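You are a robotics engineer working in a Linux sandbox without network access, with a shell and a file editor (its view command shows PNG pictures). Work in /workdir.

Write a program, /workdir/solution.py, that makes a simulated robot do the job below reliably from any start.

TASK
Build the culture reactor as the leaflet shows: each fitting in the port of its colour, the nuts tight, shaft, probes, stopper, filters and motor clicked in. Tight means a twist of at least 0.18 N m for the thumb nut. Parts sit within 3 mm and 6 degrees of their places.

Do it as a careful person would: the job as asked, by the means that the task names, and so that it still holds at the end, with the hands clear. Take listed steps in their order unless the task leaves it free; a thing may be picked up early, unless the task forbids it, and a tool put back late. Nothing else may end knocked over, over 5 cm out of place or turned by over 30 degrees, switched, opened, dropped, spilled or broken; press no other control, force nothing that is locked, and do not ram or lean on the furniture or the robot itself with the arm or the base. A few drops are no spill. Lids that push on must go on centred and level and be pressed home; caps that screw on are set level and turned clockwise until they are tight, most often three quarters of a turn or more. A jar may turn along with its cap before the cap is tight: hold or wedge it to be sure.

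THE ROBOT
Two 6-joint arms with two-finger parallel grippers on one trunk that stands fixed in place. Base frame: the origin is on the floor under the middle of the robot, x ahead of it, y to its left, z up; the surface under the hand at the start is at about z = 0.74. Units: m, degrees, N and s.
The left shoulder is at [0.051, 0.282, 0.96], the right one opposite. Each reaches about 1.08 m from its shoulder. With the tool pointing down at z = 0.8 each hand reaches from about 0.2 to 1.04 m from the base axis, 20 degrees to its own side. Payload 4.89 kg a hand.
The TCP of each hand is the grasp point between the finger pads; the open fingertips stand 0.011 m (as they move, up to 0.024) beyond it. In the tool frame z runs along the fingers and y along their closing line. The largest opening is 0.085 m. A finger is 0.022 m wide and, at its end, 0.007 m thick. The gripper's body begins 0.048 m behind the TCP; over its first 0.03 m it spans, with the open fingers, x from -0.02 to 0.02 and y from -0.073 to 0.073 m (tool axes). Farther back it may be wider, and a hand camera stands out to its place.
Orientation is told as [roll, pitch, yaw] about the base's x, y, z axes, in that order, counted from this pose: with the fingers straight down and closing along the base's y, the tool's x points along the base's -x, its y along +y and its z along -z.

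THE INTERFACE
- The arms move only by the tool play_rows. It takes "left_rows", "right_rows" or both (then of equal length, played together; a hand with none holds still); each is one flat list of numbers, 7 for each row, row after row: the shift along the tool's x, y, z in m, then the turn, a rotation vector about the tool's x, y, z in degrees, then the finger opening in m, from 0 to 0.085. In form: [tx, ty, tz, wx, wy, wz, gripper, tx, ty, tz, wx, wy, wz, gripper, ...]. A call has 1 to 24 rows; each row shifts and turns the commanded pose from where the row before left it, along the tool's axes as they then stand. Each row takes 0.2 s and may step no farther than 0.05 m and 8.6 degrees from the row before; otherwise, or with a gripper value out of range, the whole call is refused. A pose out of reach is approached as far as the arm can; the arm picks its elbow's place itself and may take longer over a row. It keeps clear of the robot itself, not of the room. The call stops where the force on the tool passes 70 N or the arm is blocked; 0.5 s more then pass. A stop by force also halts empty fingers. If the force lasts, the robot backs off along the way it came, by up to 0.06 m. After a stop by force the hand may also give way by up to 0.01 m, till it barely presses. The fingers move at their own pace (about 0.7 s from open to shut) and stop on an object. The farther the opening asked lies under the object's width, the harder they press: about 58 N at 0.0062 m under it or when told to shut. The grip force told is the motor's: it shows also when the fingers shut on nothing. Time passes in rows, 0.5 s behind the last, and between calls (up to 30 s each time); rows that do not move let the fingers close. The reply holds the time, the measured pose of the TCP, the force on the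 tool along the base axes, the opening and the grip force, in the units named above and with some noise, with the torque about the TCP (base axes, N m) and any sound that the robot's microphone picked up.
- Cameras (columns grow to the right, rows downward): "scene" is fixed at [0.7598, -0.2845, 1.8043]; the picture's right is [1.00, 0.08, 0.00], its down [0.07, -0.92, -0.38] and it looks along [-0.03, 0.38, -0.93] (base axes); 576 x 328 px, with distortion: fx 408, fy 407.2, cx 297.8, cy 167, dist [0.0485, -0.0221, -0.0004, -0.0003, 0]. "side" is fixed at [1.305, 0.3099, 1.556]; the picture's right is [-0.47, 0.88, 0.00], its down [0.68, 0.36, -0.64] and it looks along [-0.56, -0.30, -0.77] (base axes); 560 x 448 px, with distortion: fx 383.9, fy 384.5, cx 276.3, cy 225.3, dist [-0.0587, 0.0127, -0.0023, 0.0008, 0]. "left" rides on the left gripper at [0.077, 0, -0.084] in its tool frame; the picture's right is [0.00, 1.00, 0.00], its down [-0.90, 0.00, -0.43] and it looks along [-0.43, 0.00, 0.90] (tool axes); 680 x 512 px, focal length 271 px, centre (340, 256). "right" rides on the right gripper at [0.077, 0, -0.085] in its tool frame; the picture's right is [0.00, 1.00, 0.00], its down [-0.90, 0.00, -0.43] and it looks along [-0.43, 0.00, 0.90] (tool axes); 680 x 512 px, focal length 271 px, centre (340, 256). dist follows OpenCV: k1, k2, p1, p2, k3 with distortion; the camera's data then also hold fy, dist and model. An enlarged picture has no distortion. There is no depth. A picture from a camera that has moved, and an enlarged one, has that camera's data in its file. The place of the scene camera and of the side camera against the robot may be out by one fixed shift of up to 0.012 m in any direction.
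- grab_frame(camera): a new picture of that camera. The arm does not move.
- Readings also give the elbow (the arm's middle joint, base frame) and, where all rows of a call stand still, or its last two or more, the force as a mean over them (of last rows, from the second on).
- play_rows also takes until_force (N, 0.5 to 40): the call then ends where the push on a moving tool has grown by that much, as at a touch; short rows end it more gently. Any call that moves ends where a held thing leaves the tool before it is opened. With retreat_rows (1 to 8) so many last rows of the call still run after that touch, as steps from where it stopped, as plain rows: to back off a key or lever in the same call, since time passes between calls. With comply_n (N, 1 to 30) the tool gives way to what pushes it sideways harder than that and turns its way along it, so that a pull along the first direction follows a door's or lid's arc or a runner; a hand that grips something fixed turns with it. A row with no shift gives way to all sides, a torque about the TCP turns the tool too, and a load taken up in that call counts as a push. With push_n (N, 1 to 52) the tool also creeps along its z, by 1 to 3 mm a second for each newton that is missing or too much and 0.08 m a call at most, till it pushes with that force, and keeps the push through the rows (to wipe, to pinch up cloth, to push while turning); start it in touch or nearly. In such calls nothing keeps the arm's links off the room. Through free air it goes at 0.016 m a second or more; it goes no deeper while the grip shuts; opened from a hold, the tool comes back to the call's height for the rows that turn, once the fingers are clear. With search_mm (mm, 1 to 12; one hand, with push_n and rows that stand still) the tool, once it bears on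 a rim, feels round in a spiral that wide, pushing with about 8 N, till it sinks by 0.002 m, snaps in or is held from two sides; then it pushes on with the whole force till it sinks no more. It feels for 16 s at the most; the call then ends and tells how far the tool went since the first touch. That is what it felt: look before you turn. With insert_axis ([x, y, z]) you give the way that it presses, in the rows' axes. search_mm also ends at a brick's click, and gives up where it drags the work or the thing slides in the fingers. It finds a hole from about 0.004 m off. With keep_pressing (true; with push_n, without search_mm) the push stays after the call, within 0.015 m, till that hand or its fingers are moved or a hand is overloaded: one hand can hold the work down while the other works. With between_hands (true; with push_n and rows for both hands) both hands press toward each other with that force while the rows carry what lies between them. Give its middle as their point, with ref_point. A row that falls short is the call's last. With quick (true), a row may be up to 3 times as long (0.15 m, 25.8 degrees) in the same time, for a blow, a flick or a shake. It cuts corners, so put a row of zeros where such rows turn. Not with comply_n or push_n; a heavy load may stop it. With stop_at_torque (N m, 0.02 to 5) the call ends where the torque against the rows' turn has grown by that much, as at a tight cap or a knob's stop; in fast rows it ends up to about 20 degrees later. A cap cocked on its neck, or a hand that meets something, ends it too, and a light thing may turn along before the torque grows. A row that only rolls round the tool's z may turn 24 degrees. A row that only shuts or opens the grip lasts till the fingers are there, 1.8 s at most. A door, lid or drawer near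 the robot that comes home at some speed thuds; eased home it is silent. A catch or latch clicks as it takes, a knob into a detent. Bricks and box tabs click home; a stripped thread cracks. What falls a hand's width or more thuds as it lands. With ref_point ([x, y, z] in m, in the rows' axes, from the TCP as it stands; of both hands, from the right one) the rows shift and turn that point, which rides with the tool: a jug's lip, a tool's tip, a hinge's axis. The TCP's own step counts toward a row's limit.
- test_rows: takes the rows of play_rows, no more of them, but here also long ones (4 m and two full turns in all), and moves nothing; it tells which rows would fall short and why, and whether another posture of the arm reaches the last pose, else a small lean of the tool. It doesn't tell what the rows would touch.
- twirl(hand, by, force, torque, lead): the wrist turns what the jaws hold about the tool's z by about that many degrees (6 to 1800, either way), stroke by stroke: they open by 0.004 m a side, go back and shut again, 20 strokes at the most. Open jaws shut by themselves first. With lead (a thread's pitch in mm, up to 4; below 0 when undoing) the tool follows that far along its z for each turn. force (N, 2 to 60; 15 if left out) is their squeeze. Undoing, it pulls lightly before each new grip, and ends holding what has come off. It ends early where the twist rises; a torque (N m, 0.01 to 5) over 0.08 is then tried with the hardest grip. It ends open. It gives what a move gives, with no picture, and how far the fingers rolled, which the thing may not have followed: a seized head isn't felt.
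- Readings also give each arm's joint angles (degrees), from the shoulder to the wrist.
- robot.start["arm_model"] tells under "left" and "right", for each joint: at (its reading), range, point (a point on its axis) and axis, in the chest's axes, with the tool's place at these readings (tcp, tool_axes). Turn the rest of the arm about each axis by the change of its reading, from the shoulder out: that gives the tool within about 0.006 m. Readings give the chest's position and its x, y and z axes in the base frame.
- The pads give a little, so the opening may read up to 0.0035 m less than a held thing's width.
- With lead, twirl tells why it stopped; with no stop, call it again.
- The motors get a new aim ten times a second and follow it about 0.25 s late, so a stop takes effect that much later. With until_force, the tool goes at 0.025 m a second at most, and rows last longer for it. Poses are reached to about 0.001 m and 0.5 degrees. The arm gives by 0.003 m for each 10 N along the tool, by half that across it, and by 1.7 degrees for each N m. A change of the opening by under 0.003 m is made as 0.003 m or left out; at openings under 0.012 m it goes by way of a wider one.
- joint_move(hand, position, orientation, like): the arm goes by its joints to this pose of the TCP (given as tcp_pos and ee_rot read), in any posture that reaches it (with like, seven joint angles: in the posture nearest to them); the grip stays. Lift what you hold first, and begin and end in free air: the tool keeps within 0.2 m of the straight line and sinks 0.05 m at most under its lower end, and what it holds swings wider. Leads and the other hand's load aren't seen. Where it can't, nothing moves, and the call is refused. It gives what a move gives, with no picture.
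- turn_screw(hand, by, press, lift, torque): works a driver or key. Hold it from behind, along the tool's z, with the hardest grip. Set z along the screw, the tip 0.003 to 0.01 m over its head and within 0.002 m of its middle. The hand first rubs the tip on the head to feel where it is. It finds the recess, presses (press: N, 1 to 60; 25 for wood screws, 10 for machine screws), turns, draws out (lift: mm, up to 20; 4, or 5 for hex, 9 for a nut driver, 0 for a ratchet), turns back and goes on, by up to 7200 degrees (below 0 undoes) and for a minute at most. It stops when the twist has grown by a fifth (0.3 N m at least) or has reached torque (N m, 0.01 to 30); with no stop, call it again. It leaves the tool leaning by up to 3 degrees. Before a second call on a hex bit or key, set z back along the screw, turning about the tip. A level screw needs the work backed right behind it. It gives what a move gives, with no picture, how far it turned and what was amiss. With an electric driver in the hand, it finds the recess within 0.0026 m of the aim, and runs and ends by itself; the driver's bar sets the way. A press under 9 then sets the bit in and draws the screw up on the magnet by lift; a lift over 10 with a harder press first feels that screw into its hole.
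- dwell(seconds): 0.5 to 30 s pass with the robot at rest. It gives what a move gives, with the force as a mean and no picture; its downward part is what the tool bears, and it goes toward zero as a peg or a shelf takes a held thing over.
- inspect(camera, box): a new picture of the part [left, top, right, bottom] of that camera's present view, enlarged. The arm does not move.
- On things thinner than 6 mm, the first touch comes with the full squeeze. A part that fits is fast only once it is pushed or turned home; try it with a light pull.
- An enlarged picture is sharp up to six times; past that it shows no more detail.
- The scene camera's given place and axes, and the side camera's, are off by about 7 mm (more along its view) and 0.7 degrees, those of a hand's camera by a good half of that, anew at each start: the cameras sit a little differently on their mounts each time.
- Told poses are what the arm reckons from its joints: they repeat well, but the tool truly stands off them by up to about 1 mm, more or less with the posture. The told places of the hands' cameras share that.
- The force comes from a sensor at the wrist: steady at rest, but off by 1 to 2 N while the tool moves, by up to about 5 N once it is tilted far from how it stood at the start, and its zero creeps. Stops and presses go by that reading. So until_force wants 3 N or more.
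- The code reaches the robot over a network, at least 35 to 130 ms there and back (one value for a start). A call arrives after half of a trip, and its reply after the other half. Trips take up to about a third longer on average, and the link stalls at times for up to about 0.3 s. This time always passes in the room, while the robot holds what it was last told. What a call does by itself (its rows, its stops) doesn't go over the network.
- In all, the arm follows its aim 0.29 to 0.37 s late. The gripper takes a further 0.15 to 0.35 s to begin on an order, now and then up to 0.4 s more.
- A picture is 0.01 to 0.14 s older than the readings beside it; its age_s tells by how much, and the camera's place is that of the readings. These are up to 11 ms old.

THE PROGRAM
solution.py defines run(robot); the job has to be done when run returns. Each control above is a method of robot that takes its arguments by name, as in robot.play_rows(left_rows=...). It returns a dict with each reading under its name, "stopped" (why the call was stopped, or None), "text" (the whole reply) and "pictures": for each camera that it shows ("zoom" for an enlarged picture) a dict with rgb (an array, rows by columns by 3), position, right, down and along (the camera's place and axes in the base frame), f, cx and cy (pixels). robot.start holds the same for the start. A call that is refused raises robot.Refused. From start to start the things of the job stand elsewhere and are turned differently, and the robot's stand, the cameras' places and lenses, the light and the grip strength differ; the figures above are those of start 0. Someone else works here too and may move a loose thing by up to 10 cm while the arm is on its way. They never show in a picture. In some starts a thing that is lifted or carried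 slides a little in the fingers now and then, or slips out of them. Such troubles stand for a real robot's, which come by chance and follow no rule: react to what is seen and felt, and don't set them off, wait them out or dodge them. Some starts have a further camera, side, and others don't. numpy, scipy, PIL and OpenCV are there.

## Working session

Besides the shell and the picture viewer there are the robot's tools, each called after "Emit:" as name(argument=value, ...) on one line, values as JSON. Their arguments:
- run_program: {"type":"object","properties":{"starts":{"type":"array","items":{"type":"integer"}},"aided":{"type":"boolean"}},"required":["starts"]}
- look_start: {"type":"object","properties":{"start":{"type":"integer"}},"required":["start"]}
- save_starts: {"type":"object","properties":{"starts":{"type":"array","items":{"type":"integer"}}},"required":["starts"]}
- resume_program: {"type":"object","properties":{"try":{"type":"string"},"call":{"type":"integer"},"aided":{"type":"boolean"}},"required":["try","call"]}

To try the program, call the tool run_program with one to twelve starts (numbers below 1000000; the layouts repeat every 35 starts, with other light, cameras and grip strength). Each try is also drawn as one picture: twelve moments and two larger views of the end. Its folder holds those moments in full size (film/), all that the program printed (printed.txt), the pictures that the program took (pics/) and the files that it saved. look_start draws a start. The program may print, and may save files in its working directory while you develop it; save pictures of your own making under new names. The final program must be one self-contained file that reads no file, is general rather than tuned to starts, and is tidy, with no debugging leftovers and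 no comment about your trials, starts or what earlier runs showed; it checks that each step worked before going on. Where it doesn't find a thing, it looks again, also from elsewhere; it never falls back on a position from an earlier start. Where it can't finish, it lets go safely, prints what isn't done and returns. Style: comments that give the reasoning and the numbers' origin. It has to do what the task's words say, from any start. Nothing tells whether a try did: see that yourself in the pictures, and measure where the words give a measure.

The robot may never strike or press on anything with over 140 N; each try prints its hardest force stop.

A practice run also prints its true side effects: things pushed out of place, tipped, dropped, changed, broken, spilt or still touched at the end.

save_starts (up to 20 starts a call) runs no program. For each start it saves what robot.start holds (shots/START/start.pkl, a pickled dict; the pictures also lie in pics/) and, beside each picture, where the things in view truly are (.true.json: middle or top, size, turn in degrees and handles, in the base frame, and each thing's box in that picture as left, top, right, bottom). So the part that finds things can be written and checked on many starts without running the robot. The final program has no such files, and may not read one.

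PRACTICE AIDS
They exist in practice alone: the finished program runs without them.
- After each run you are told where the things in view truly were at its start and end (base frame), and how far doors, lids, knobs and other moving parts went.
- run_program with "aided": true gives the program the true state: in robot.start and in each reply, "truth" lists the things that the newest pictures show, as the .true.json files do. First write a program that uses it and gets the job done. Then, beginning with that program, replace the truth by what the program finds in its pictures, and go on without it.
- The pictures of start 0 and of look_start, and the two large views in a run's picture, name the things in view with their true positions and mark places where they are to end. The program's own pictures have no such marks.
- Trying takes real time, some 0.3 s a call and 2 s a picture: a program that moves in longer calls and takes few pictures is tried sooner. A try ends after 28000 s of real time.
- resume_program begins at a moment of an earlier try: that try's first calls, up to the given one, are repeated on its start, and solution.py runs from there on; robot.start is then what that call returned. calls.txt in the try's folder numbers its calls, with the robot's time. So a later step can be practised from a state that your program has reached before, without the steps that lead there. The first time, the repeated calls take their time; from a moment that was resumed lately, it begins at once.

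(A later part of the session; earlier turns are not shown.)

Emit:
run_program(starts=[117,111,114,115,119,120,121,122,125,127,130,131])

```text
start 117: the program ran to its end; ended at 1888 s after 1175 calls; force stops 0; side effects: bio motor on the floor; picture: runs/035_start117/film.png
truly, at the start (base frame, m): reactor base middle [0.784, 0.159, 0.806], turned -50.0 degrees; steel impeller middle [0.696, 0.384, 0.75], turned -82.0 degrees; spacer sleeve middle [0.661, 0.242, 0.75], turned 86.0 degrees; plastic impeller middle [0.516, -0.13, 0.75], turned 42.0 degrees; drive coupling middle [0.469, -0.024, 0.749], turned -95.0 degrees; head plate middle [0.954, 0.286, 0.752], turned -126.0 degrees; air pipe middle [0.795, -0.127, 0.804], turned -105.0 degrees; vent condenser middle [0.76, -0.07, 0.787], turned -105.0 degrees; stirrer shaft middle [0.784, -0.171, 0.804], turned -105.0 degrees; thumb nut middle [0.964, 0.487, 0.749], turned -99.0 degrees; thumb nut middle [1.049, 0.408, 0.749], turned -137.0 degrees; thumb nut middle [0.9, 0.428, 0.749], turned 91.0 degrees; acidity probe middle [0.749, -0.115, 0.799], turned -105.0 degrees; oxygen probe middle [0.807, -0.082, 0.799], turned -105.0 degrees; temperature probe middle [0.737, -0.159, 0.794], turned -105.0 degrees; blanking stopper middle [0.665, 0.303, 0.749], turned 178.0 degrees
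truly, at the end (base frame, m): reactor base middle [0.784, 0.159, 0.806], turned -50.0 degrees; steel impeller middle [0.784, 0.159, 0.795], turned -93.0 degrees; spacer sleeve middle [0.783, 0.159, 0.814], turned 85.0 degrees; plastic impeller middle [0.784, 0.163, 0.834], turned 69.0 degrees; drive coupling middle [0.784, 0.159, 0.883], turned -76.0 degrees; head plate middle [0.794, 0.167, 0.862], turned -50.0 degrees; air pipe middle [0.76, 0.186, 0.848], turned -154.0 degrees; vent condenser middle [0.748, 0.153, 0.866], turned -39.0 degrees; stirrer shaft middle [0.784, 0.159, 0.828], turned -81.0 degrees; thumb nut middle [0.712, 0.179, 0.865], turned -147.0 degrees; thumb nut middle [0.789, 0.085, 0.865], turned 169.0 degrees; thumb nut middle [0.841, 0.206, 0.865], turned 35.0 degrees; acidity probe middle [0.807, 0.132, 0.848], turned -170.0 degrees; oxygen probe middle [0.819, 0.165, 0.848], turned 149.0 degrees; temperature probe middle [0.796, 0.193, 0.853], turned -80.0 degrees; blanking stopper middle [0.772, 0.125, 0.866], turned -158.0 degrees
motor, attempt 1: the motor slipped out of the fingers
motor, attempt 2: the motor cannot be found
motor, attempt 3: the motor cannot be found
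motor, attempt 4: the motor cannot be found

start 111: the program ran to its end; ended at 1422 s after 818 calls; force stops 0; side effects: none; picture: runs/035_start111/film.png
truly, at the start (base frame, m): reactor base middle [0.715, -0.07, 0.806], turned 180.0 degrees; steel impeller middle [0.601, 0.085, 0.75], turned -147.0 degrees; spacer sleeve middle [0.763, 0.075, 0.75], turned 84.0 degrees; plastic impeller middle [0.826, 0.194, 0.75], turned -52.0 degrees; drive coupling middle [0.65, 0.202, 0.749], turned -4.0 degrees; head plate middle [0.975, -0.029, 0.752], turned -86.0 degrees; air pipe middle [0.51, -0.212, 0.804], turned 157.0 degrees; vent condenser middle [0.571, -0.186, 0.787], turned 157.0 degrees; stirrer shaft middle [0.468, -0.194, 0.804], turned 157.0 degrees; thumb nut middle [0.845, 0.054, 0.749], turned 14.0 degrees; thumb nut middle [0.727, -0.215, 0.749], turned -106.0 degrees; thumb nut middle [0.707, 0.078, 0.749], turned 126.0 degrees; acidity probe middle [0.529, -0.168, 0.799], turned 157.0 degrees; oxygen probe middle [0.552, -0.23, 0.799], turned 157.0 degrees; temperature probe middle [0.487, -0.15, 0.794], turned 157.0 degrees; blanking stopper middle [0.389, -0.191, 0.749], turned 78.0 degrees
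truly, at the end (base frame, m): reactor base middle [0.715, -0.07, 0.806], turned -180.0 degrees; steel impeller middle [0.714, -0.07, 0.795], turned -160.0 degrees; spacer sleeve middle [0.715, -0.07, 0.814], turned 83.0 degrees; plastic impeller middle [0.716, -0.073, 0.834], turned -60.0 degrees; drive coupling middle [0.715, -0.07, 0.883], turned -22.0 degrees; head plate middle [0.715, -0.084, 0.862], turned 180.0 degrees; air pipe middle [0.751, -0.07, 0.848], turned -160.0 degrees; vent condenser middle [0.733, -0.04, 0.866], turned -128.0 degrees; stirrer shaft middle [0.715, -0.07, 0.828], turned 162.0 degrees; thumb nut middle [0.654, -0.028, 0.865], turned -33.0 degrees; thumb nut middle [0.715, -0.144, 0.865], turned -142.0 degrees; thumb nut middle [0.775, -0.027, 0.865], turned 79.0 degrees; acidity probe middle [0.679, -0.071, 0.848], turned 81.0 degrees; oxygen probe middle [0.697, -0.102, 0.848], turned -120.0 degrees; temperature probe middle [0.733, -0.102, 0.853], turned 132.0 degrees; blanking stopper middle [0.697, -0.039, 0.866], turned -165.0 degrees
filter, attempt 1: the filter is not where it was

start 114: the program ran to its end; ended at 1690 s after 796 calls; force stops 0; side effects: none; picture: runs/035_start114/film.png
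truly, at the start (base frame, m): reactor base middle [0.723, 0.031, 0.806], turned -96.0 degrees; steel impeller middle [0.88, -0.056, 0.75], turned 124.0 degrees; spacer sleeve middle [0.923, 0.146, 0.75], turned 170.0 degrees; plastic impeller middle [0.729, 0.197, 0.75], turned 74.0 degrees; drive coupling middle [0.464, 0.107, 0.749], turned 46.0 degrees; head plate middle [1.065, 0.13, 0.752], turned -128.0 degrees; air pipe middle [0.517, -0.119, 0.804], turned 156.0 degrees; vent condenser middle [0.579, -0.093, 0.787], turned 156.0 degrees; stirrer shaft middle [0.475, -0.101, 0.804], turned 156.0 degrees; thumb nut middle [0.876, 0.189, 0.749], turned 64.0 degrees; thumb nut middle [0.632, 0.17, 0.749], turned -54.0 degrees; thumb nut middle [0.801, 0.258, 0.749], turned -82.0 degrees; acidity probe middle [0.536, -0.075, 0.799], turned 156.0 degrees; oxygen probe middle [0.559, -0.137, 0.799], turned 156.0 degrees; temperature probe middle [0.494, -0.057, 0.794], turned 156.0 degrees; blanking stopper middle [0.332, 0.08, 0.749], turned 15.0 degrees
truly, at the end (base frame, m): reactor base middle [0.723, 0.031, 0.806], turned -96.0 degrees; steel impeller middle [0.722, 0.031, 0.795], turned 132.0 degrees; spacer sleeve middle [0.723, 0.031, 0.814], turned 155.0 degrees; plastic impeller middle [0.724, 0.034, 0.834], turned 64.0 degrees; drive coupling middle [0.464, 0.107, 0.749], turned 46.0 degrees; head plate middle [0.736, 0.029, 0.862], turned -96.0 degrees; air pipe middle [0.517, -0.119, 0.804], turned 156.0 degrees; vent condenser middle [0.579, -0.093, 0.787], turned 156.0 degrees; stirrer shaft middle [0.723, 0.031, 0.828], turned 176.0 degrees; thumb nut middle [0.876, 0.189, 0.749], turned 64.0 degrees; thumb nut middle [0.796, 0.023, 0.865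], turned -95.0 degrees; thumb nut middle [0.686, 0.095, 0.865], turned 171.0 degrees; acidity probe middle [0.536, -0.075, 0.799], turned 156.0 degrees; oxygen probe middle [0.559, -0.137, 0.799], turned 156.0 degrees; temperature probe middle [0.494, -0.057, 0.794], turned 156.0 degrees; blanking stopper middle [0.332, 0.08, 0.749], turned 15.0 degrees
thumb nut, attempt 1: the thumb nut slipped out of the fingers
thumb nut, attempt 1: the thumb nut slipped out of the fingers
thumb nut, attempt 2: the thumb nut did not get tight
thumb nut, attempt 3: the thumb nut did not get tight
thumb nut, attempt 4: the thumb nut did not get tight
thumb nut, attempt 5: the thumb nut did not get tight
thumb nut, attempt 6: the thumb nut did not get tight
thumb nut, attempt 7: the thumb nut did not get tight
thumb nut, attempt 8: the thumb nut did not get tight

start 115: the program ran to its end; ended at 739 s after 447 calls; force stops 0; side effects: none; picture: runs/035_start115/film.png
truly, at the start (base frame, m): reactor base middle [0.833, 0.088, 0.806], turned -126.0 degrees; steel impeller middle [0.974, 0.194, 0.75], turned -131.0 degrees; spacer sleeve middle [0.694, -0.009, 0.75], turned 17.0 degrees; plastic impeller middle [0.58, 0.103, 0.75], turned -122.0 degrees; drive coupling middle [0.62, -0.134, 0.749], turned -157.0 degrees; head plate middle [1.044, 0.353, 0.752], turned -23.0 degrees; air pipe middle [0.787, -0.141, 0.804], turned -124.0 degrees; vent condenser middle [0.773, -0.076, 0.787], turned -124.0 degrees; stirrer shaft middle [0.761, -0.179, 0.804], turned -124.0 degrees; thumb nut middle [0.634, 0.283, 0.749], turned 67.0 degrees; thumb nut middle [0.818, 0.28, 0.749], turned -29.0 degrees; thumb nut middle [0.744, 0.324, 0.749], turned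 -118.0 degrees; acidity probe middle [0.747, -0.114, 0.799], turned -124.0 degrees; oxygen probe middle [0.813, -0.103, 0.799], turned -124.0 degrees; temperature probe middle [0.721, -0.152, 0.794], turned -124.0 degrees; blanking stopper middle [0.513, 0.045, 0.749], turned -30.0 degrees
truly, at the end (base frame, m): reactor base middle [0.805, 0.115, 0.806], turned -126.0 degrees; steel impeller middle [0.805, 0.115, 0.795], turned -129.0 degrees; spacer sleeve middle [0.805, 0.116, 0.814], turned 20.0 degrees; plastic impeller middle [0.804, 0.112, 0.834], turned -106.0 degrees; drive coupling middle [0.62, -0.134, 0.749], turned -157.0 degrees; head plate middle [0.815, 0.107, 0.863], turned -126.0 degrees; air pipe middle [0.787, -0.141, 0.804], turned -124.0 degrees; vent condenser middle [0.773, -0.076, 0.787], turned -124.0 degrees; stirrer shaft middle [0.805, 0.115, 0.828], turned -106.0 degrees; thumb nut middle [0.865, 0.072, 0.865], turned -107.0 degrees; thumb nut middle [0.818, 0.28, 0.749], turned -29.0 degrees; thumb nut middle [0.794, 0.168, 0.87], turned 83.0 degrees; acidity probe middle [0.747, -0.114, 0.799], turned -124.0 degrees; oxygen probe middle [0.813, -0.103, 0.799], turned -124.0 degrees; temperature probe middle [0.721, -0.152, 0.794], turned -124.0 degrees; blanking stopper middle [0.513, 0.045, 0.749], turned -30.0 degrees
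stirrer shaft, attempt 1: the motor is not where it was
thumb nut, attempt 1: the fingers met something on their way to the thumb nut
thumb nut, attempt 2: the fingers met something on their way to the thumb nut
thumb nut, attempt 3: the fingers met something on their way to the thumb nut
thumb nut, attempt 4: the fingers met something on their way to the thumb nut
thumb nut, attempt 5: the fingers met something on their way to the thumb nut
thumb nut, attempt 6: the fingers met something on their way to the thumb nut
thumb nut, attempt 7: the fingers met something on their way to the thumb nut
thumb nut, attempt 8: the fingers met something on their way to the thumb nut

start 119: the program ran to its end; ended at 1457 s after 840 calls; force stops 0; side effects: none; picture: runs/035_start119/film.png
truly, at the start (base frame, m): reactor base middle [0.818, 0.116, 0.806], turned -132.0 degrees; steel impeller middle [0.839, 0.347, 0.75], turned 137.0 degrees; spacer sleeve middle [0.741, 0.293, 0.75], turned -132.0 degrees; plastic impeller middle [0.535, -0.044, 0.75], turned 137.0 degrees; drive coupling middle [0.576, 0.135, 0.749], turned -77.0 degrees; head plate middle [0.98, 0.267, 0.752], turned -7.0 degrees; air pipe middle [0.702, -0.047, 0.804], turned -159.0 degrees; vent condenser middle [0.728, 0.015, 0.787], turned -159.0 degrees; stirrer shaft middle [0.659, -0.063, 0.804], turned -159.0 degrees; thumb nut middle [0.714, 0.391, 0.749], turned -4.0 degrees; thumb nut middle [0.785, 0.39, 0.749], turned -135.0 degrees; thumb nut middle [0.793, 0.482, 0.749], turned -28.0 degrees; acidity probe middle [0.685, -0.002, 0.799], turned -159.0 degrees; oxygen probe middle [0.745, -0.03, 0.799], turned -159.0 degrees; temperature probe middle [0.642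, -0.018, 0.794], turned -159.0 degrees; blanking stopper middle [0.595, 0.256, 0.749], turned -47.0 degrees
truly, at the end (base frame, m): reactor base middle [0.811, 0.124, 0.806], turned -133.0 degrees; steel impeller middle [0.811, 0.124, 0.795], turned 110.0 degrees; spacer sleeve middle [0.811, 0.124, 0.814], turned -132.0 degrees; plastic impeller middle [0.807, 0.125, 0.834], turned 161.0 degrees; drive coupling middle [0.811, 0.124, 0.883], turned -71.0 degrees; head plate middle [0.82, 0.116, 0.862], turned -132.0 degrees; air pipe middle [0.835, 0.151, 0.848], turned -111.0 degrees; vent condenser middle [0.8, 0.159, 0.866], turned -81.0 degrees; stirrer shaft middle [0.811, 0.124, 0.828], turned -144.0 degrees; thumb nut middle [0.865, 0.074, 0.865], turned -61.0 degrees; thumb nut middle [0.738, 0.108, 0.865], turned 176.0 degrees; thumb nut middle [0.82, 0.198, 0.865], turned -89.0 degrees; acidity probe middle [0.787, 0.098, 0.848], turned 126.0 degrees; oxygen probe middle [0.822, 0.09, 0.848], turned 128.0 degrees; temperature probe middle [0.846, 0.117, 0.853], turned -142.0 degrees; blanking stopper middle [0.776, 0.132, 0.866], turned 120.0 degrees
thumb nut, attempt 1: the thumb nut is not where it was
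filter, attempt 1: the filter is not where it was

start 120: the program ran to its end; ended at 1657 s after 970 calls; force stops 0; side effects: none; picture: runs/035_start120/film.png
truly, at the start (base frame, m): reactor base middle [0.915, 0.043, 0.806], turned -131.0 degrees; steel impeller middle [0.786, 0.225, 0.75], turned -168.0 degrees; spacer sleeve middle [0.916, 0.391, 0.75], turned -97.0 degrees; plastic impeller middle [0.862, 0.282, 0.75], turned 129.0 degrees; drive coupling middle [0.853, -0.107, 0.749], turned 32.0 degrees; head plate middle [1.082, 0.212, 0.752], turned -124.0 degrees; air pipe middle [0.754, -0.122, 0.804], turned -137.0 degrees; vent condenser middle [0.755, -0.056, 0.787], turned -137.0 degrees; stirrer shaft middle [0.72, -0.154, 0.804], turned -137.0 degrees; thumb nut middle [0.94, 0.306, 0.749], turned -69.0 degrees; thumb nut middle [0.937, 0.443, 0.749], turned -165.0 degrees; thumb nut middle [0.891, 0.217, 0.749], turned -150.0 degrees; acidity probe middle [0.721, -0.087, 0.799], turned -137.0 degrees; oxygen probe middle [0.788, -0.091, 0.799], turned -137.0 degrees; temperature probe middle [0.688, -0.118, 0.794], turned -137.0 degrees; blanking stopper middle [0.731, -0.301, 0.749], turned 8.0 degrees
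truly, at the end (base frame, m): reactor base middle [0.797, 0.094, 0.806], turned -137.0 degrees; steel impeller middle [0.797, 0.094, 0.795], turned 159.0 degrees; spacer sleeve middle [0.797, 0.094, 0.814], turned -144.0 degrees; plastic impeller middle [0.796, 0.097, 0.834], turned 112.0 degrees; drive coupling middle [0.797, 0.094, 0.883], turned 57.0 degrees; head plate middle [0.806, 0.084, 0.862], turned -137.0 degrees; air pipe middle [0.824, 0.118, 0.848], turned 133.0 degrees; vent condenser middle [0.79, 0.129, 0.866], turned 163.0 degrees; stirrer shaft middle [0.797, 0.094, 0.828], turned -117.0 degrees; thumb nut middle [0.723, 0.083, 0.865], turned -121.0 degrees; thumb nut middle [0.812, 0.166, 0.865], turned 147.0 degrees; thumb nut middle [0.847, 0.04, 0.865], turned 146.0 degrees; acidity probe middle [0.771, 0.069, 0.848], turned 153.0 degrees; oxygen probe middle [0.805, 0.059, 0.848], turned -141.0 degrees; temperature probe middle [0.832, 0.083, 0.853], turned -146.0 degrees; blanking stopper middle [0.763, 0.104, 0.866], turned -157.0 degrees
filter, attempt 1: the filter is not where it was
filter, attempt 2: the filter is not where it was
filter, attempt 3: the filter is not where it was

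start 121: the program ran to its end; ended at 1558 s after 895 calls; force stops 0; side effects: none; picture: runs/035_start121/film.png
truly, at the start (base frame, m): reactor base middle [0.698, -0.035, 0.806], turned 168.0 degrees; steel impeller middle [0.7, 0.165, 0.75], turned 41.0 degrees; spacer sleeve middle [0.746, 0.218, 0.75], turned -57.0 degrees; plastic impeller middle [0.345, -0.006, 0.75], turned 169.0 degrees; drive coupling middle [0.351, 0.06, 0.749], turned -28.0 degrees; head plate middle [0.99, -0.105, 0.752], turned 20.0 degrees; air pipe middle [0.5, -0.124, 0.804], turned 179.0 degrees; vent condenser middle [0.546, -0.077, 0.787], turned 179.0 degrees; stirrer shaft middle [0.454, -0.124, 0.804], turned 179.0 degrees; thumb nut middle [0.85, -0.165, 0.749], turned -165.0 degrees; thumb nut middle [0.861, 0.026, 0.749], turned 104.0 degrees; thumb nut middle [0.979, 0.059, 0.749], turned -84.0 degrees; acidity probe middle [0.5, -0.076, 0.799], turned 179.0 degrees; oxygen probe middle [0.546, -0.125, 0.799], turned 179.0 degrees; temperature probe middle [0.454, -0.076, 0.794], turned 179.0 degrees; blanking stopper middle [0.392, -0.072, 0.749], turned 23.0 degrees
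truly, at the end (base frame, m): reactor base middle [0.698, -0.035, 0.806], turned 168.0 degrees; steel impeller middle [0.698, -0.035, 0.795], turned 16.0 degrees; spacer sleeve middle [0.698, -0.035, 0.814], turned -82.0 degrees; plastic impeller middle [0.695, -0.033, 0.834], turned 148.0 degrees; drive coupling middle [0.698, -0.035, 0.883], turned -48.0 degrees; head plate middle [0.695, -0.048, 0.862], turned 168.0 degrees; air pipe middle [0.733, -0.043, 0.848], turned -131.0 degrees; vent condenser middle [0.721, -0.009, 0.866], turned -72.0 degrees; stirrer shaft middle [0.698, -0.035, 0.828], turned 177.0 degrees; thumb nut middle [0.682, -0.107, 0.865], turned 163.0 degrees; thumb nut middle [0.766, -0.007, 0.865], turned 67.0 degrees; thumb nut middle [0.647, 0.019, 0.865], turned 135.0 degrees; acidity probe middle [0.662, -0.027, 0.848], turned 98.0 degrees; oxygen probe middle [0.673, -0.062, 0.848], turned -113.0 degrees; temperature probe middle [0.708, -0.069, 0.853], turned 168.0 degrees; blanking stopper middle [0.686, -0.001, 0.866], turned 141.0 degrees
drive coupling, attempt 1: the drive coupling is not where it was

start 122: the program ran to its end; ended at 2225 s after 1333 calls; force stops 0; side effects: bio motor on the floor; picture: runs/035_start122/film.png
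truly, at the start (base frame, m): reactor base middle [0.897, 0.049, 0.806], turned -29.0 degrees; steel impeller middle [0.835, 0.35, 0.75], turned 102.0 degrees; spacer sleeve middle [1.018, 0.157, 0.75], turned 45.0 degrees; plastic impeller middle [0.629, 0.207, 0.75], turned -31.0 degrees; drive coupling middle [0.645, -0.221, 0.749], turned -42.0 degrees; head plate middle [1.105, 0.254, 0.752], turned 29.0 degrees; air pipe middle [0.769, -0.113, 0.804], turned -127.0 degrees; vent condenser middle [0.759, -0.047, 0.787], turned -127.0 degrees; stirrer shaft middle [0.741, -0.149, 0.804], turned -127.0 degrees; thumb nut middle [0.976, 0.336, 0.749], turned -168.0 degrees; thumb nut middle [0.673, 0.096, 0.749], turned -166.0 degrees; thumb nut middle [1.013, 0.377, 0.749], turned -54.0 degrees; acidity probe middle [0.731, -0.084, 0.799], turned -127.0 degrees; oxygen probe middle [0.797, -0.076, 0.799], turned -127.0 degrees; temperature probe middle [0.703, -0.12, 0.794], turned -127.0 degrees; blanking stopper middle [0.634, 0.138, 0.749], turned -51.0 degrees
truly, at the end (base frame, m): reactor base middle [0.818, 0.157, 0.806], turned -33.0 degrees; steel impeller middle [0.817, 0.158, 0.795], turned 93.0 degrees; spacer sleeve middle [0.817, 0.157, 0.814], turned 47.0 degrees; plastic impeller middle [0.821, 0.156, 0.834], turned -32.0 degrees; drive coupling middle [0.818, 0.157, 0.883], turned -14.0 degrees; head plate middle [0.825, 0.168, 0.862], turned -32.0 degrees; air pipe middle [0.788, 0.176, 0.848], turned -134.0 degrees; vent condenser middle [0.786, 0.14, 0.866], turned -64.0 degrees; stirrer shaft middle [0.818, 0.157, 0.828], turned -107.0 degrees; thumb nut middle [0.744, 0.154, 0.865], turned -167.0 degrees; thumb nut middle [0.857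, 0.22, 0.865], turned 50.0 degrees; thumb nut middle [0.846, 0.089, 0.865], turned -97.0 degrees; acidity probe middle [0.848, 0.138, 0.848], turned -23.0 degrees; oxygen probe middle [0.85, 0.174, 0.848], turned -33.0 degrees; temperature probe middle [0.819, 0.193, 0.853], turned -103.0 degrees; blanking stopper middle [0.816, 0.121, 0.866], turned -107.0 degrees
motor, attempt 1: the motor slipped out of the fingers
motor, attempt 2: the motor cannot be found
motor, attempt 3: the motor cannot be found
motor, attempt 4: the motor cannot be found

start 125: the program ran to its end; ended at 1233 s after 717 calls; force stops 0; side effects: none; picture: runs/035_start125/film.png
truly, at the start (base frame, m): reactor base middle [0.829, 0.14, 0.806], turned 49.0 degrees; steel impeller middle [0.816, 0.355, 0.75], turned -98.0 degrees; spacer sleeve middle [0.496, -0.021, 0.75], turned 136.0 degrees; plastic impeller middle [0.637, 0.202, 0.75], turned 11.0 degrees; drive coupling middle [0.558, -0.075, 0.749], turned -64.0 degrees; head plate middle [0.995, 0.246, 0.752], turned -135.0 degrees; air pipe middle [0.735, -0.033, 0.804], turned -144.0 degrees; vent condenser middle [0.744, 0.033, 0.787], turned -144.0 degrees; stirrer shaft middle [0.698, -0.061, 0.804], turned -144.0 degrees; thumb nut middle [0.734, 0.426, 0.749], turned -158.0 degrees; thumb nut middle [0.952, 0.361, 0.749], turned 19.0 degrees; thumb nut middle [1.021, 0.398, 0.749], turned -55.0 degrees; acidity probe middle [0.707, 0.005, 0.799], turned -144.0 degrees; oxygen probe middle [0.772, -0.006, 0.799], turned -144.0 degrees; temperature probe middle [0.67, -0.022, 0.794], turned -144.0 degrees; blanking stopper middle [0.652, 0.324, 0.749], turned 103.0 degrees
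truly, at the end (base frame, m): reactor base middle [0.812, 0.141, 0.806], turned 50.0 degrees; steel impeller middle [0.812, 0.141, 0.795], turned -121.0 degrees; spacer sleeve middle [0.812, 0.141, 0.814], turned 157.0 degrees; plastic impeller middle [0.815, 0.142, 0.834], turned 9.0 degrees; drive coupling middle [0.812, 0.141, 0.883], turned -45.0 degrees; head plate middle [0.802, 0.15, 0.862], turned 50.0 degrees; air pipe middle [0.788, 0.114, 0.848], turned -91.0 degrees; vent condenser middle [0.824, 0.107, 0.866], turned -80.0 degrees; stirrer shaft middle [0.812, 0.141, 0.828], turned -129.0 degrees; thumb nut middle [0.755, 0.189, 0.865], turned 146.0 degrees; thumb nut middle [0.805, 0.068, 0.865], turned -36.0 degrees; thumb nut middle [0.883, 0.16, 0.865], turned -111.0 degrees; acidity probe middle [0.835, 0.169, 0.848], turned 149.0 degrees; oxygen probe middle [0.8, 0.175, 0.848], turned -51.0 degrees; temperature probe middle [0.776, 0.148, 0.853], turned -130.0 degrees; blanking stopper middle [0.847, 0.135, 0.866], turned 151.0 degrees

start 127: the program ran to its end; ended at 1670 s after 916 calls; force stops 0; side effects: none; picture: runs/035_start127/film.png
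truly, at the start (base frame, m): reactor base middle [0.787, -0.085, 0.806], turned -178.0 degrees; steel impeller middle [0.602, -0.232, 0.75], turned 95.0 degrees; spacer sleeve middle [0.557, 0.028, 0.75], turned -114.0 degrees; plastic impeller middle [0.903, 0.101, 0.75], turned -172.0 degrees; drive coupling middle [0.636, 0.105, 0.749], turned -142.0 degrees; head plate middle [1.006, -0.124, 0.752], turned -1.0 degrees; air pipe middle [0.562, -0.156, 0.804], turned 171.0 degrees; vent condenser middle [0.615, -0.116, 0.787], turned 171.0 degrees; stirrer shaft middle [0.516, -0.149, 0.804], turned 171.0 degrees; thumb nut middle [0.741, 0.048, 0.749], turned 164.0 degrees; thumb nut middle [0.724, 0.108, 0.749], turned -49.0 degrees; thumb nut middle [0.975, 0.089, 0.749], turned 176.0 degrees; acidity probe middle [0.569, -0.109, 0.799], turned 171.0 degrees; oxygen probe middle [0.607, -0.163, 0.799], turned 171.0 degrees; temperature probe middle [0.524, -0.101, 0.794], turned 171.0 degrees; blanking stopper middle [0.666, 0.061, 0.749], turned 110.0 degrees
truly, at the end (base frame, m): reactor base middle [0.787, -0.085, 0.806], turned -178.0 degrees; steel impeller middle [0.787, -0.085, 0.795], turned 95.0 degrees; spacer sleeve middle [0.788, -0.085, 0.814], turned -127.0 degrees; plastic impeller middle [0.784, -0.086, 0.834], turned -168.0 degrees; drive coupling middle [0.787, -0.085, 0.883], turned -160.0 degrees; head plate middle [0.787, -0.098, 0.862], turned -178.0 degrees; air pipe middle [0.823, -0.083, 0.848], turned -137.0 degrees; vent condenser middle [0.804, -0.053, 0.866], turned 58.0 degrees; stirrer shaft middle [0.787, -0.085, 0.828], turned 174.0 degrees; thumb nut middle [0.79, -0.159, 0.865], turned 110.0 degrees; thumb nut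 middle [0.846, -0.04, 0.865], turned -95.0 degrees; thumb nut middle [0.725, -0.045, 0.865], turned 131.0 degrees; acidity probe middle [0.751, -0.086, 0.848], turned 102.0 degrees; oxygen probe middle [0.77, -0.117, 0.848], turned 62.0 degrees; temperature probe middle [0.806, -0.115, 0.853], turned 162.0 degrees; blanking stopper middle [0.767, -0.054, 0.866], turned 154.0 degrees
head plate, attempt 1: the head plate cannot be put in as it is held
head plate, attempt 2: the head plate cannot be put in as it is held
head plate, attempt 3: the fingers met something on their way to the head plate
filter, attempt 1: the filter is not where it was

start 130: the program ran to its end; ended at 1373 s after 822 calls; force stops 0; side effects: none; picture: runs/035_start130/film.png
truly, at the start (base frame, m): reactor base middle [0.715, -0.011, 0.806], turned -80.0 degrees; steel impeller middle [0.621, 0.127, 0.75], turned -89.0 degrees; spacer sleeve middle [0.451, 0.12, 0.75], turned -64.0 degrees; plastic impeller middle [0.464, 0.169, 0.75], turned -166.0 degrees; drive coupling middle [0.578, 0.209, 0.749], turned -149.0 degrees; head plate middle [1.005, -0.032, 0.752], turned -129.0 degrees; air pipe middle [0.455, -0.084, 0.804], turned 180.0 degrees; vent condenser middle [0.501, -0.036, 0.787], turned 180.0 degrees; stirrer shaft middle [0.409, -0.084, 0.804], turned 180.0 degrees; thumb nut middle [0.672, 0.212, 0.749], turned 177.0 degrees; thumb nut middle [0.826, 0.244, 0.749], turned -168.0 degrees; thumb nut middle [0.846, 0.148, 0.749], turned -39.0 degrees; acidity probe middle [0.455, -0.036, 0.799], turned 180.0 degrees; oxygen probe middle [0.501, -0.084, 0.799], turned 180.0 degrees; temperature probe middle [0.409, -0.036, 0.794], turned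 180.0 degrees; blanking stopper middle [0.272, -0.085, 0.749], turned 114.0 degrees
truly, at the end (base frame, m): reactor base middle [0.715, -0.011, 0.806], turned -80.0 degrees; steel impeller middle [0.715, -0.011, 0.795], turned -87.0 degrees; spacer sleeve middle [0.715, -0.011, 0.814], turned -82.0 degrees; plastic impeller middle [0.712, -0.011, 0.834], turned 171.0 degrees; drive coupling middle [0.715, -0.011, 0.883], turned -169.0 degrees; head plate middle [0.727, -0.008, 0.862], turned -79.0 degrees; air pipe middle [0.708, 0.025, 0.848], turned -118.0 degrees; vent condenser middle [0.681, 0.002, 0.866], turned 61.0 degrees; stirrer shaft middle [0.715, -0.011, 0.828], turned 171.0 degrees; thumb nut middle [0.788, 0.002, 0.865], turned 124.0 degrees; thumb nut middle [0.684, -0.078, 0.865], turned 142.0 degrees; thumb nut middle [0.662, 0.041, 0.865], turned -81.0 degrees; acidity probe middle [0.721, -0.046, 0.848], turned 108.0 degrees; oxygen probe middle [0.749, -0.022, 0.848], turned -50.0 degrees; temperature probe middle [0.742, 0.013, 0.853], turned -170.0 degrees; blanking stopper middle [0.687, -0.034, 0.866], turned 177.0 degrees
head plate, attempt 1: the fingers met something on their way to the head plate

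start 131: the program ran to its end; ended at 1275 s after 738 calls; force stops 0; side effects: none; picture: runs/035_start131/film.png
truly, at the start (base frame, m): reactor base middle [0.876, 0.104, 0.806], turned -38.0 degrees; steel impeller middle [0.649, 0.252, 0.75], turned -67.0 degrees; spacer sleeve middle [0.514, 0.029, 0.75], turned 106.0 degrees; plastic impeller middle [0.699, 0.116, 0.75], turned -26.0 degrees; drive coupling middle [0.729, -0.158, 0.749], turned -143.0 degrees; head plate middle [1.017, 0.301, 0.752], turned -179.0 degrees; air pipe middle [0.823, -0.109, 0.804], turned -132.0 degrees; vent condenser middle [0.818, -0.042, 0.787], turned -132.0 degrees; stirrer shaft middle [0.792, -0.143, 0.804], turned -132.0 degrees; thumb nut middle [0.763, 0.382, 0.749], turned -77.0 degrees; thumb nut middle [0.733, 0.268, 0.749], turned -38.0 degrees; thumb nut middle [0.71, 0.337, 0.749], turned 169.0 degrees; acidity probe middle [0.787, -0.077, 0.799], turned -132.0 degrees; oxygen probe middle [0.853, -0.074, 0.799], turned -132.0 degrees; temperature probe middle [0.756, -0.111, 0.794], turned -132.0 degrees; blanking stopper middle [0.756, 0.213, 0.749], turned -167.0 degrees
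truly, at the end (base frame, m): reactor base middle [0.824, 0.194, 0.806], turned -41.0 degrees; steel impeller middle [0.824, 0.193, 0.795], turned -70.0 degrees; spacer sleeve middle [0.825, 0.194, 0.814], turned 122.0 degrees; plastic impeller middle [0.827, 0.192, 0.834], turned -22.0 degrees; drive coupling middle [0.824, 0.194, 0.883], turned -114.0 degrees; head plate middle [0.832, 0.204, 0.862], turned -41.0 degrees; air pipe middle [0.797, 0.217, 0.848], turned 162.0 degrees; vent condenser middle [0.79, 0.182, 0.866], turned 119.0 degrees; stirrer shaft middle [0.824, 0.194, 0.828], turned -102.0 degrees; thumb nut middle [0.842, 0.122, 0.865], turned -132.0 degrees; thumb nut middle [0.75, 0.201, 0.865], turned -71.0 degrees; thumb nut middle [0.872, 0.25, 0.865], turned 117.0 degrees; acidity probe middle [0.851, 0.171, 0.848], turned -159.0 degrees; oxygen probe middle [0.858, 0.206, 0.848], turned -71.0 degrees; temperature probe middle [0.831, 0.23, 0.853], turned -111.0 degrees; blanking stopper middle [0.817, 0.159, 0.866], turned -130.0 degrees
```

```bash
cd /workdir/log; for s in 117 122; do echo == $s; grep -v "    off\|  found\|  check\|hunt\|  scrutiny" 035_start$s/log.txt | sed -n '/stage 18/,$p' | head -24 | cut -c1-210; done
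```

```text
== 117
669/1109s == stage 18 motor cpu 107
672/1116s   rests 0.62 0.62 differ 0
672/1116s fit motor [645.1, -231.4, 759.0] by [0.0, 0.8, 0.0] tilt 90.0 agree 0.62 #98
672/1116s relocate motor left [585.0, -140.0] lean 60 tilt 90 to 0
675/1126s fit motor [645.2, -231.5, 759.3] by [0.1, -0.1, 0.3] tilt 90.0 agree 0.61 #99
678/1132s grip 38.9 ([0.0, 0.4, 0.3], [0.1, -0.1, 0.1]) [ 0.8  1.1 -1.3]
679/1133s     risen [0.3, 0.6, -1.3] [0.2, -0.2, 0.2]
681/1136s     stop [623.1, -193.5, 864.5] aim [-44.4, 46.1, 52.9] [ 0.5  0.7 -1. ] [-0.08  0.04 -0.03] stopped in row 3 (left hand): the held thing left the tool; the commanded pose is now the 
681/1136s TROUBLE the motor slipped out of the fingers
682/1141s      heard: thud
739/1222s survey [('rack', [771.9, -121.4]), ('base', [783.1, 158.9]), ('leafl', [1112.0, 117.4]), ('holde', [604.4, 52.6]), ('head ', [793.3, 167.0])] LOST ['motor']
739/1222s clutter []
793/1300s survey [('rack', [771.9, -121.4]), ('base', [783.1, 158.9]), ('leafl', [1112.0, 117.4]), ('holde', [604.4, 52.6]), ('head ', [793.3, 167.0])] LOST ['motor']
793/1300s clutter []
835/1370s survey [('rack', [771.9, -121.4]), ('base', [783.1, 158.9]), ('leafl', [1112.0, 117.4]), ('holde', [604.4, 52.6]), ('head ', [793.3, 167.0])] LOST ['motor']
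835/1370s clutter []
835/1370s TROUBLE the motor cannot be found
837/1372s confirm motor [0.1, 0.0, 14.7] agree -0.04 734.4 #100
840/1377s confirm motor [-0.4, 0.4, -1.6] agree 0.01 638.4 #101
843/1381s confirm motor [-0.1, 0.5, 2.7] agree 0.01 611.7 #102
900/1462s survey [('rack', [771.9, -121.4]), ('base', [783.1, 158.9]), ('leafl', [1112.0, 117.4]), ('holde', [604.4, 52.6]), ('head ', [793.3, 167.0])] LOST ['motor']
900/1462s clutter []
942/1529s survey [('rack', [771.9, -121.4]), ('base', [783.1, 158.9]), ('leafl', [1112.0, 117.4]), ('holde', [604.4, 52.6]), ('head ', [793.3, 167.0])] LOST ['motor']
942/1529s clutter []
== 122
808/1397s == stage 18 motor cpu 120
812/1406s   rests 0.72 0.72 differ 0
812/1406s fit motor [535.3, -74.8, 759.0] by [-0.7, -0.6, 0.0] tilt 90.0 agree 0.72 #110
812/1406s relocate motor left [495.0, -50.0] lean 60 tilt 90 to 0
815/1414s fit motor [535.3, -74.5, 759.6] by [0.0, 0.4, 0.6] tilt 90.0 agree 0.76 #111
818/1420s grip 38.7 ([-0.3, -0.0, 0.1], [-0.1, 0.0, 0.1]) [0.  0.7 0.7]
819/1422s     risen [-0.5, -0.4, 1.2] [-0.2, 0.1, -0.0]
824/1429s hold 0.69 ([-0.5, -0.7, -0.2], [-0.1, -0.1, 0.0]) slid 0.69 ([-0.6, -1.2, -0.4], [-0.4, 0.0, -0.8]) #112
825/1432s   down 12.0 ([-0.5, 0.2, 12.1], [-0.1, 0.1, 0.2]) [ 0.4 -3.1 -0.5] None 
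826/1433s   down 3.0 ([0.4, -0.1, 2.9], [-0.1, 0.1, 0.2]) [ 0.6 -3.6 -0.5] None 
827/1434s   down -2.5 ([0.3, -0.2, -1.4], [-0.2, -0.1, 0.2]) [ 0.  -3.9  4.7] None 
829/1438s     risen [0.7, 0.6, -0.4] [-0.0, 0.1, 0.3]
833/1443s   rests 0.72 0.72 differ 0
833/1443s fit motor [495.7, -51.0, 781.3] by [0.7, -0.7, -0.2] tilt 0.0 agree 0.72 #113
833/1443s pick motor lean 0 [0.0, 0.0, 78.9]
836/1446s fit motor [495.8, -51.0, 781.1] by [0.1, -0.1, -0.2] tilt 0.0 agree 0.72 #114
839/1452s grip 38.7 ([-0.3, 0.1, -0.1], [0.2, -0.2, 0.1]) [0.  0.3 1.5]
840/1454s     stop [495.5, -50.5, 933.9] aim [0.7, 0.2, 14.2] [0.2 0.2 1.2] [ 0.06  0.03 -0.06] stopped in row 6 (left hand): the held thing left the tool; the commanded pose is now the 
840/1454s TROUBLE the motor slipped out of the fingers
841/1459s      heard: thud, thud
897/1540s survey [('rack', [750.9, -99.2]), ('base', [817.4, 156.7]), ('leafl', [1213.9, 46.6]), ('holde', [676.2, -18.2]), ('head ', [824.6, 167.1])] LOST ['motor']
897/1540s clutter []
951/1622s survey [('rack', [750.9, -99.2]), ('base', [817.4, 156.7]), ('leafl', [1213.9, 46.6]), ('holde', [676.2, -18.2]), ('head ', [824.6, 167.1])] LOST ['motor']
951/1622s clutter []
```

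```bash
cd /workdir/log; echo == 114; grep -v "    off\|  found\|  check\|hunt\|  scrutiny" 035_start114/log.txt | sed -n '/stage 7/,$p' | grep -v "stroke" | head -48 | cut -c1-170;  grep stroke 035_start114/log.txt | sed -n '8,24p' | cut -c1-150; echo == 115; grep -v "    off\|  found\|  check\|hunt\|  scrutiny" 035_start115/log.txt | sed -n '/stage 5/,$p' | head -62 | cut -c1-170
```

```text
== 114
349/588s == stage 7 thumb nut cpu 86
352/591s   rests 0.59 0.59 differ 0
352/591s fit thumb nut [800.9, 257.4, 749.0] by [0.2, -0.6, -0.0] tilt 0.0 agree 0.59 #43
352/591s pick thumb nut lean 0 [0.0, 0.0, 29.0]
355/595s fit thumb nut [800.8, 257.5, 749.0] by [-0.1, 0.0, 0.0] tilt 0.0 agree 0.74 #44
358/600s grip 25.5 ([0.5, -0.1, 0.2], [0.1, 0.1, -0.0]) [-1.1  0.   0.4]
359/602s     risen [0.9, -0.1, 0.5] [0.2, 0.2, -0.0]
360/604s     stop [755.6, 178.2, 872.0] aim [-68.7, -83.8, 59.3] [-1.  -0.4 -0.6] [ 0.04 -0.16  0.  ] stopped in row 6 (left hand): the held thing left the tool; the comm
360/604s TROUBLE the thumb nut slipped out of the fingers
414/686s survey [('rack', [527.5, -97.7]), ('base', [723.3, 30.0]), ('leafl', [942.1, -204.0]), ('holde', [458.9, 27.3]), ('head ', [736.1, 28.5])]  []
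417/690s   rests 0.56 0.56 differ 0
417/690s fit thumb nut [772.6, 161.1, 749.0] by [1.1, 0.8, -0.0] tilt 0.0 agree 0.56 #45
417/690s clutter []
420/694s   rests 0.58 0.54 differ 52
420/694s fit thumb nut [772.3, 161.0, 748.9] by [-0.2, -0.0, -0.0] tilt 0.0 agree 0.58 #46
420/694s pick thumb nut lean 0 [0.0, 0.0, 29.0]
423/697s fit thumb nut [773.3, 161.5, 748.9] by [0.9, 0.5, -0.1] tilt 0.0 agree 0.36 #47
426/702s grip 25.5 ([-0.1, -0.6, 0.4], [-0.0, 0.4, -0.2]) [-1.8 -0.5  0.6]
427/704s     risen [-0.2, -0.9, 0.2] [0.2, 0.3, 0.0]
431/709s hold 0.27 ([1.2, 0.4, -0.8], [-0.9, 0.8, -0.2]) SLID 0.50 ([-0.4, -2.0, -6.7], [0.0, -0.4, 0.4]) #48
434/711s hold 0.55 ([-0.0, -0.0, -0.1], [0.0, 0.3, 0.0]) slid 0.56 ([0.0, 0.1, -0.1], [0.2, -0.0, 0.0]) #49
436/712s sight base ([-0.2, -0.4, 0.0], [0.0, 0.0, -0.1]) agree 0.68 of 261 #50
437/714s   down 28.0 ([-0.3, -0.4, 28.0], [-0.0, -0.3, -0.2]) [-1.3 -0.7 -0.7] None 
438/716s   down 19.0 ([0.2, -0.2, 18.8], [-0.0, -0.3, -0.2]) [-1.  -0.3  0.1] None 
439/717s   down 3.5 ([0.0, 0.7, 3.2], [-0.0, -0.3, 0.3]) [-1.4 -0.7  0. ] None 
441/720s     risen [-0.1, 0.7, -0.5] [-0.3, -0.0, 0.3]
491/864s     risen [-0.3, -1.1, 0.6] [0.3, -0.2, -0.4]
491/864s TROUBLE the thumb nut did not get tight
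539/999s     risen [-0.1, 0.1, -0.3] [0.1, -0.1, -0.0]
539/999s TROUBLE the thumb nut did not get tight
555/1027s base [723.0, 30.4, 740.0] -95.52 ([-0.1, 0.8, -0.0], [0.0, 0.0, 0.2]) agree 0.72 0.67 ([-0.2, 0.8, -6.8], [0.2, -0.0, -0.1]) #51 #52 #53 #54 #55
604/1167s     risen [-0.1, -0.2, 0.8] [-0.3, -0.2, -0.1]
604/1167s TROUBLE the thumb nut did not get tight
652/1298s     risen [-0.0, 0.5, -0.2] [-0.1, 0.3, 0.1]
652/1298s TROUBLE the thumb nut did not get tight
700/1428s     risen [-0.2, -0.7, -0.1] [0.0, 0.0, -0.2]
700/1428s TROUBLE the thumb nut did not get tight
748/1560s     risen [0.3, 0.2, 0.3] [0.0, -0.1, 0.4]
748/1560s TROUBLE the thumb nut did not get tight
796/1690s     risen [-0.4, -0.5, 0.1] [0.3, -0.3, -0.0]
796/1690s TROUBLE the thumb nut did not get tight
796/1690s FAILED the thumb nut could not be fitted
796/1690s Traceback (most recent call last):
  File "/workdir/dev/devrun.py", line 83, in main
    try: stage()
         ~~~~~^^
  File "/workdir/dev/p7_job.py", line 461, in step
    raise Trouble(f'the {name} could not be fitted')
345/584s   stroke 27 26.0 [-0.1, 0.3, -0.5] 0.16 0.32 0.38 0.36
448/739s   stroke 27 25.3 [0.3, 1.4, 0.8]
452/751s   stroke 27 26.0 [0.6, 1.0, 0.4]
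456/762s   stroke 27 25.5 [1.1, 1.3, 0.4]
460/775s   stroke 27 25.5 [0.7, 1.1, 0.4]
464/786s   stroke 27 26.0 [0.7, 1.1, 0.5]
468/797s   stroke 27 25.3 [0.8, 1.2, 0.1]
472/809s   stroke 27 25.5 [0.5, 0.9, 0.3]
476/821s   stroke 27 26.0 [0.6, 0.9, 0.5]
480/832s   stroke 27 25.3 [0.8, 1.1, 0.2]
484/843s   stroke 27 26.0 [0.6, 0.9, 0.4]
488/857s   stroke 27 25.5 [0.8, 1.2, 0.4]
496/874s   stroke 27 25.5 [0.7, 1.1, 0.2]
500/885s   stroke 27 26.0 [0.6, 0.6, -0.2]
504/897s   stroke 27 25.3 [0.8, 1.1, 0.3]
508/908s   stroke 27 26.0 [0.4, 1.0, 0.1]
512/920s   stroke 27 25.5 [0.8, 0.9, -0.0]
== 115
263/416s == stage 5 head plate cpu 86
268/423s fit head plate [1044.5, 353.7, 752.0] by [0.6, 0.6, 0.0] tilt 0.0 agree 0.95 #35
268/423s pick head plate lean 22 [-2.8, -3.3, 39.8]
271/426s fit head plate [1044.6, 353.6, 752.0] by [0.2, -0.1, -0.0] tilt 0.0 agree 0.92 #36
274/431s grip 31.7 ([0.3, -0.0, -0.4], [0.3, -0.3, 0.0]) [ 0.1 -0.6  1.2]
275/432s     risen [0.5, 1.0, 0.1] [0.2, -0.2, -0.0]
280/444s hold 0.84 ([0.4, 0.5, 0.2], [0.2, 0.0, 0.2]) slid 0.83 ([0.4, 0.4, 0.3], [0.2, -0.2, 0.1]) #37
282/449s sight base ([0.4, -0.2, 0.0], [0.0, 0.0, -0.0]) agree 0.94 of 90 #38
283/451s   down 50.0 ([0.7, -0.2, 51.0], [0.1, 0.1, 0.1]) [ 0.   0.1 -2.8] None 
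284/452s   down 41.0 ([0.1, 0.0, 41.5], [0.1, 0.2, 0.0]) [ 0.   0.7 -2.4] None 
285/456s     stop [803.5, 118.2, 889.4] aim [-0.5, 0.7, -4.4] [ 0.6 -0.5 -1.7] [0.06 0.09 0.01] stopped in row 3 (left hand): the force on the tool changed by as much as 
285/456s   down -2.5 ([-0.0, -0.5, 0.2], [0.1, 0.1, 0.1]) [ 0.6 -0.5 -1.7] STOP 
287/459s     risen [0.2, 0.1, -0.6] [0.0, 0.0, 0.0]
289/460s confirm head plate [-0.2, -0.1, -0.3] agree 0.89 1040.0 #39
289/460s == stage 6 thumb nut cpu 92
293/465s   rests 0.62 0.62 differ 0
293/465s fit thumb nut [634.5, 283.3, 749.0] by [0.3, 0.2, 0.0] tilt 0.0 agree 0.62 #40
293/465s pick thumb nut lean 0 [0.0, 0.0, 29.0]
296/468s fit thumb nut [634.4, 283.3, 749.2] by [-0.1, 0.0, 0.2] tilt 0.0 agree 0.74 #41
299/473s grip 25.9 ([0.2, 0.4, -0.1], [0.2, 0.1, 0.0]) [0.3 0.1 1.1]
300/475s     risen [0.5, 0.7, 0.6] [0.2, 0.0, -0.0]
303/481s hold 0.79 ([-0.2, 0.3, -0.5], [-0.2, -0.2, -0.1]) slid 0.80 ([-0.1, 0.7, -0.9], [0.1, -0.4, 0.1]) #42
305/482s sight base ([-0.3, 1.6, -0.0], [0.0, 0.0, 0.0]) agree 0.73 of 398 #43
306/484s   down 28.0 ([0.3, 0.6, 28.7], [-0.2, -0.3, 0.0]) [-0.2  0.6  0.7] None 
307/485s   down 19.0 ([0.1, -0.1, 18.8], [0.1, 0.2, 0.0]) [-0.3 -0.3  0.1] None 
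308/487s     stop [864.7, 72.4, 891.3] aim [0.1, 0.4, -3.0] [-0.3  0.   0.7] [-0.02 -0.04  0.  ] stopped in row 2 (left hand): the force on the tool changed by as much as
308/487s   down 3.5 ([-0.1, -0.6, 5.8], [0.1, 0.2, 0.0]) [-0.3  0.   0.7] STOP 
310/489s     risen [-0.3, -0.1, -0.3] [0.0, 0.0, 0.0]
316/502s   stroke 27 25.9 [-0.9, -1.4, -0.6]
320/514s   stroke 27 25.2 [-0.6, -1.5, -0.0]
324/525s   stroke 27 25.7 [-0.6, -1.2, -0.1]
328/538s   stroke 27 25.7 [-0.8, -1.2, -0.8]
332/550s   stroke 27 25.7 [-0.7, -1.4, -0.1]
336/563s   stroke 27 25.9 [-0.3, -1.3, -0.5]
340/574s   stroke 27 25.2 [-0.6, -1.3, -0.5]
344/583s     stop [864.0, 72.5, 887.2] aim [0.1, 0.6, 0.0] [-2.1 -1.4  0.2] [ 0.05 -0.12 -0.05] stopped in row 2 (left hand): the torque grew by the amount asked; the com
369/616s   stroke 27 25.7 [-0.5, -1.4, -0.1] 0.05 0.06 0.10 0.12 0.15 0.16 0.19 0.24 0.26 0.23 0.17 0.26 0.20 0.21 0.24 0.19 0.23 0.24 0.22 0.28 0.27 0.24 0.27 0.26 0.23
380/634s   stroke 27 25.7 [0.5, -0.5, 0.5] 0.16 0.27 0.24 0.16 0.36 0.26 0.20 0.32
382/637s     risen [-0.3, -0.4, 0.1] [0.1, -0.2, 1.8]
384/638s confirm thumb nut [0.2, -0.6, -1.0] agree 0.81 185.6 #44
384/638s == stage 7 thumb nut cpu 94
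387/642s   rests 0.66 0.66 differ 0
387/642s fit thumb nut [744.8, 324.2, 749.0] by [0.4, -0.0, 0.0] tilt 0.0 agree 0.66 #45
387/642s pick thumb nut lean 0 [0.0, 0.0, 29.0]
390/645s fit thumb nut [744.8, 324.2, 748.8] by [-0.0, -0.1, -0.3] tilt 0.0 agree 0.76 #46
393/650s grip 25.7 ([-0.6, 0.0, -0.1], [0.3, -0.0, -0.2]) [-0.6 -0.4  0.8]
394/651s     risen [0.3, -0.2, -0.7] [0.1, 0.2, -0.4]
398/656s hold 0.08 ([0.3, 0.1, 0.2], [0.4, -0.5, 0.0]) slid 0.12 ([2.3, 4.8, -2.7], [3.8, 14.3, 0.1]) #47
400/657s sight base ([-0.1, -0.7, 0.0], [0.0, 0.0, -0.2]) agree 0.70 of 133 #48
401/659s   down 28.0 ([0.3, 0.6, 28.0], [-0.2, 0.1, 0.2]) [-0.4 -0.7  1. ] None 
402/660s   down 19.0 ([0.1, 0.4, 19.4], [-0.2, 0.1, 0.2]) [-0.9 -0.9  0.3] None 
403/662s     stop [805.5, 189.1, 892.0] aim [-0.5, -0.5, -4.5] [-0.3  0.   0.7] [ 0.01 -0.07  0.01] stopped in row 2 (left hand): the force on the tool changed by as much
403/662s   down 3.5 ([-0.3, -0.7, 7.2], [0.1, -0.2, -0.2]) [-0.3  0.   0.7] STOP 
405/666s     risen [-0.2, -0.2, -0.1] [0.0, 0.0, 0.0]
408/672s     stop [807.0, 189.5, 906.2] aim [-1.0, 0.1, -7.0] [-0.3  0.   0. ] [ 0.09 -0.11  0.02] stopped in row 2 (left hand): the force on the tool changed by as much 
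409/674s     risen [-0.7, 0.4, -0.7] [0.0, 0.0, 0.0]
409/674s TROUBLE the fingers met something on their way to the thumb nut
411/676s     stop [807.5, 189.7, 906.0] aim [-1.4, 0.3, -7.2] [-0.4  0.2  1.2] [-0.01 -0.06  0.01] stopped in row 2 (left hand): the force on the tool changed by as much 
412/678s     risen [-0.3, -0.2, -0.4] [0.2, -0.1, 0.0]
412/678s TROUBLE the fingers met something on their way to the thumb nut
414/680s     stop [807.5, 189.8, 905.8] aim [-1.4, 0.0, -6.8] [-0.6  0.   1.7] [ 0.02 -0.07 -0.01] stopped in row 2 (left hand): the force on the tool changed by as much 
415/682s     risen [-0.4, -0.1, 0.2] [0.1, -0.1, -0.0]
```

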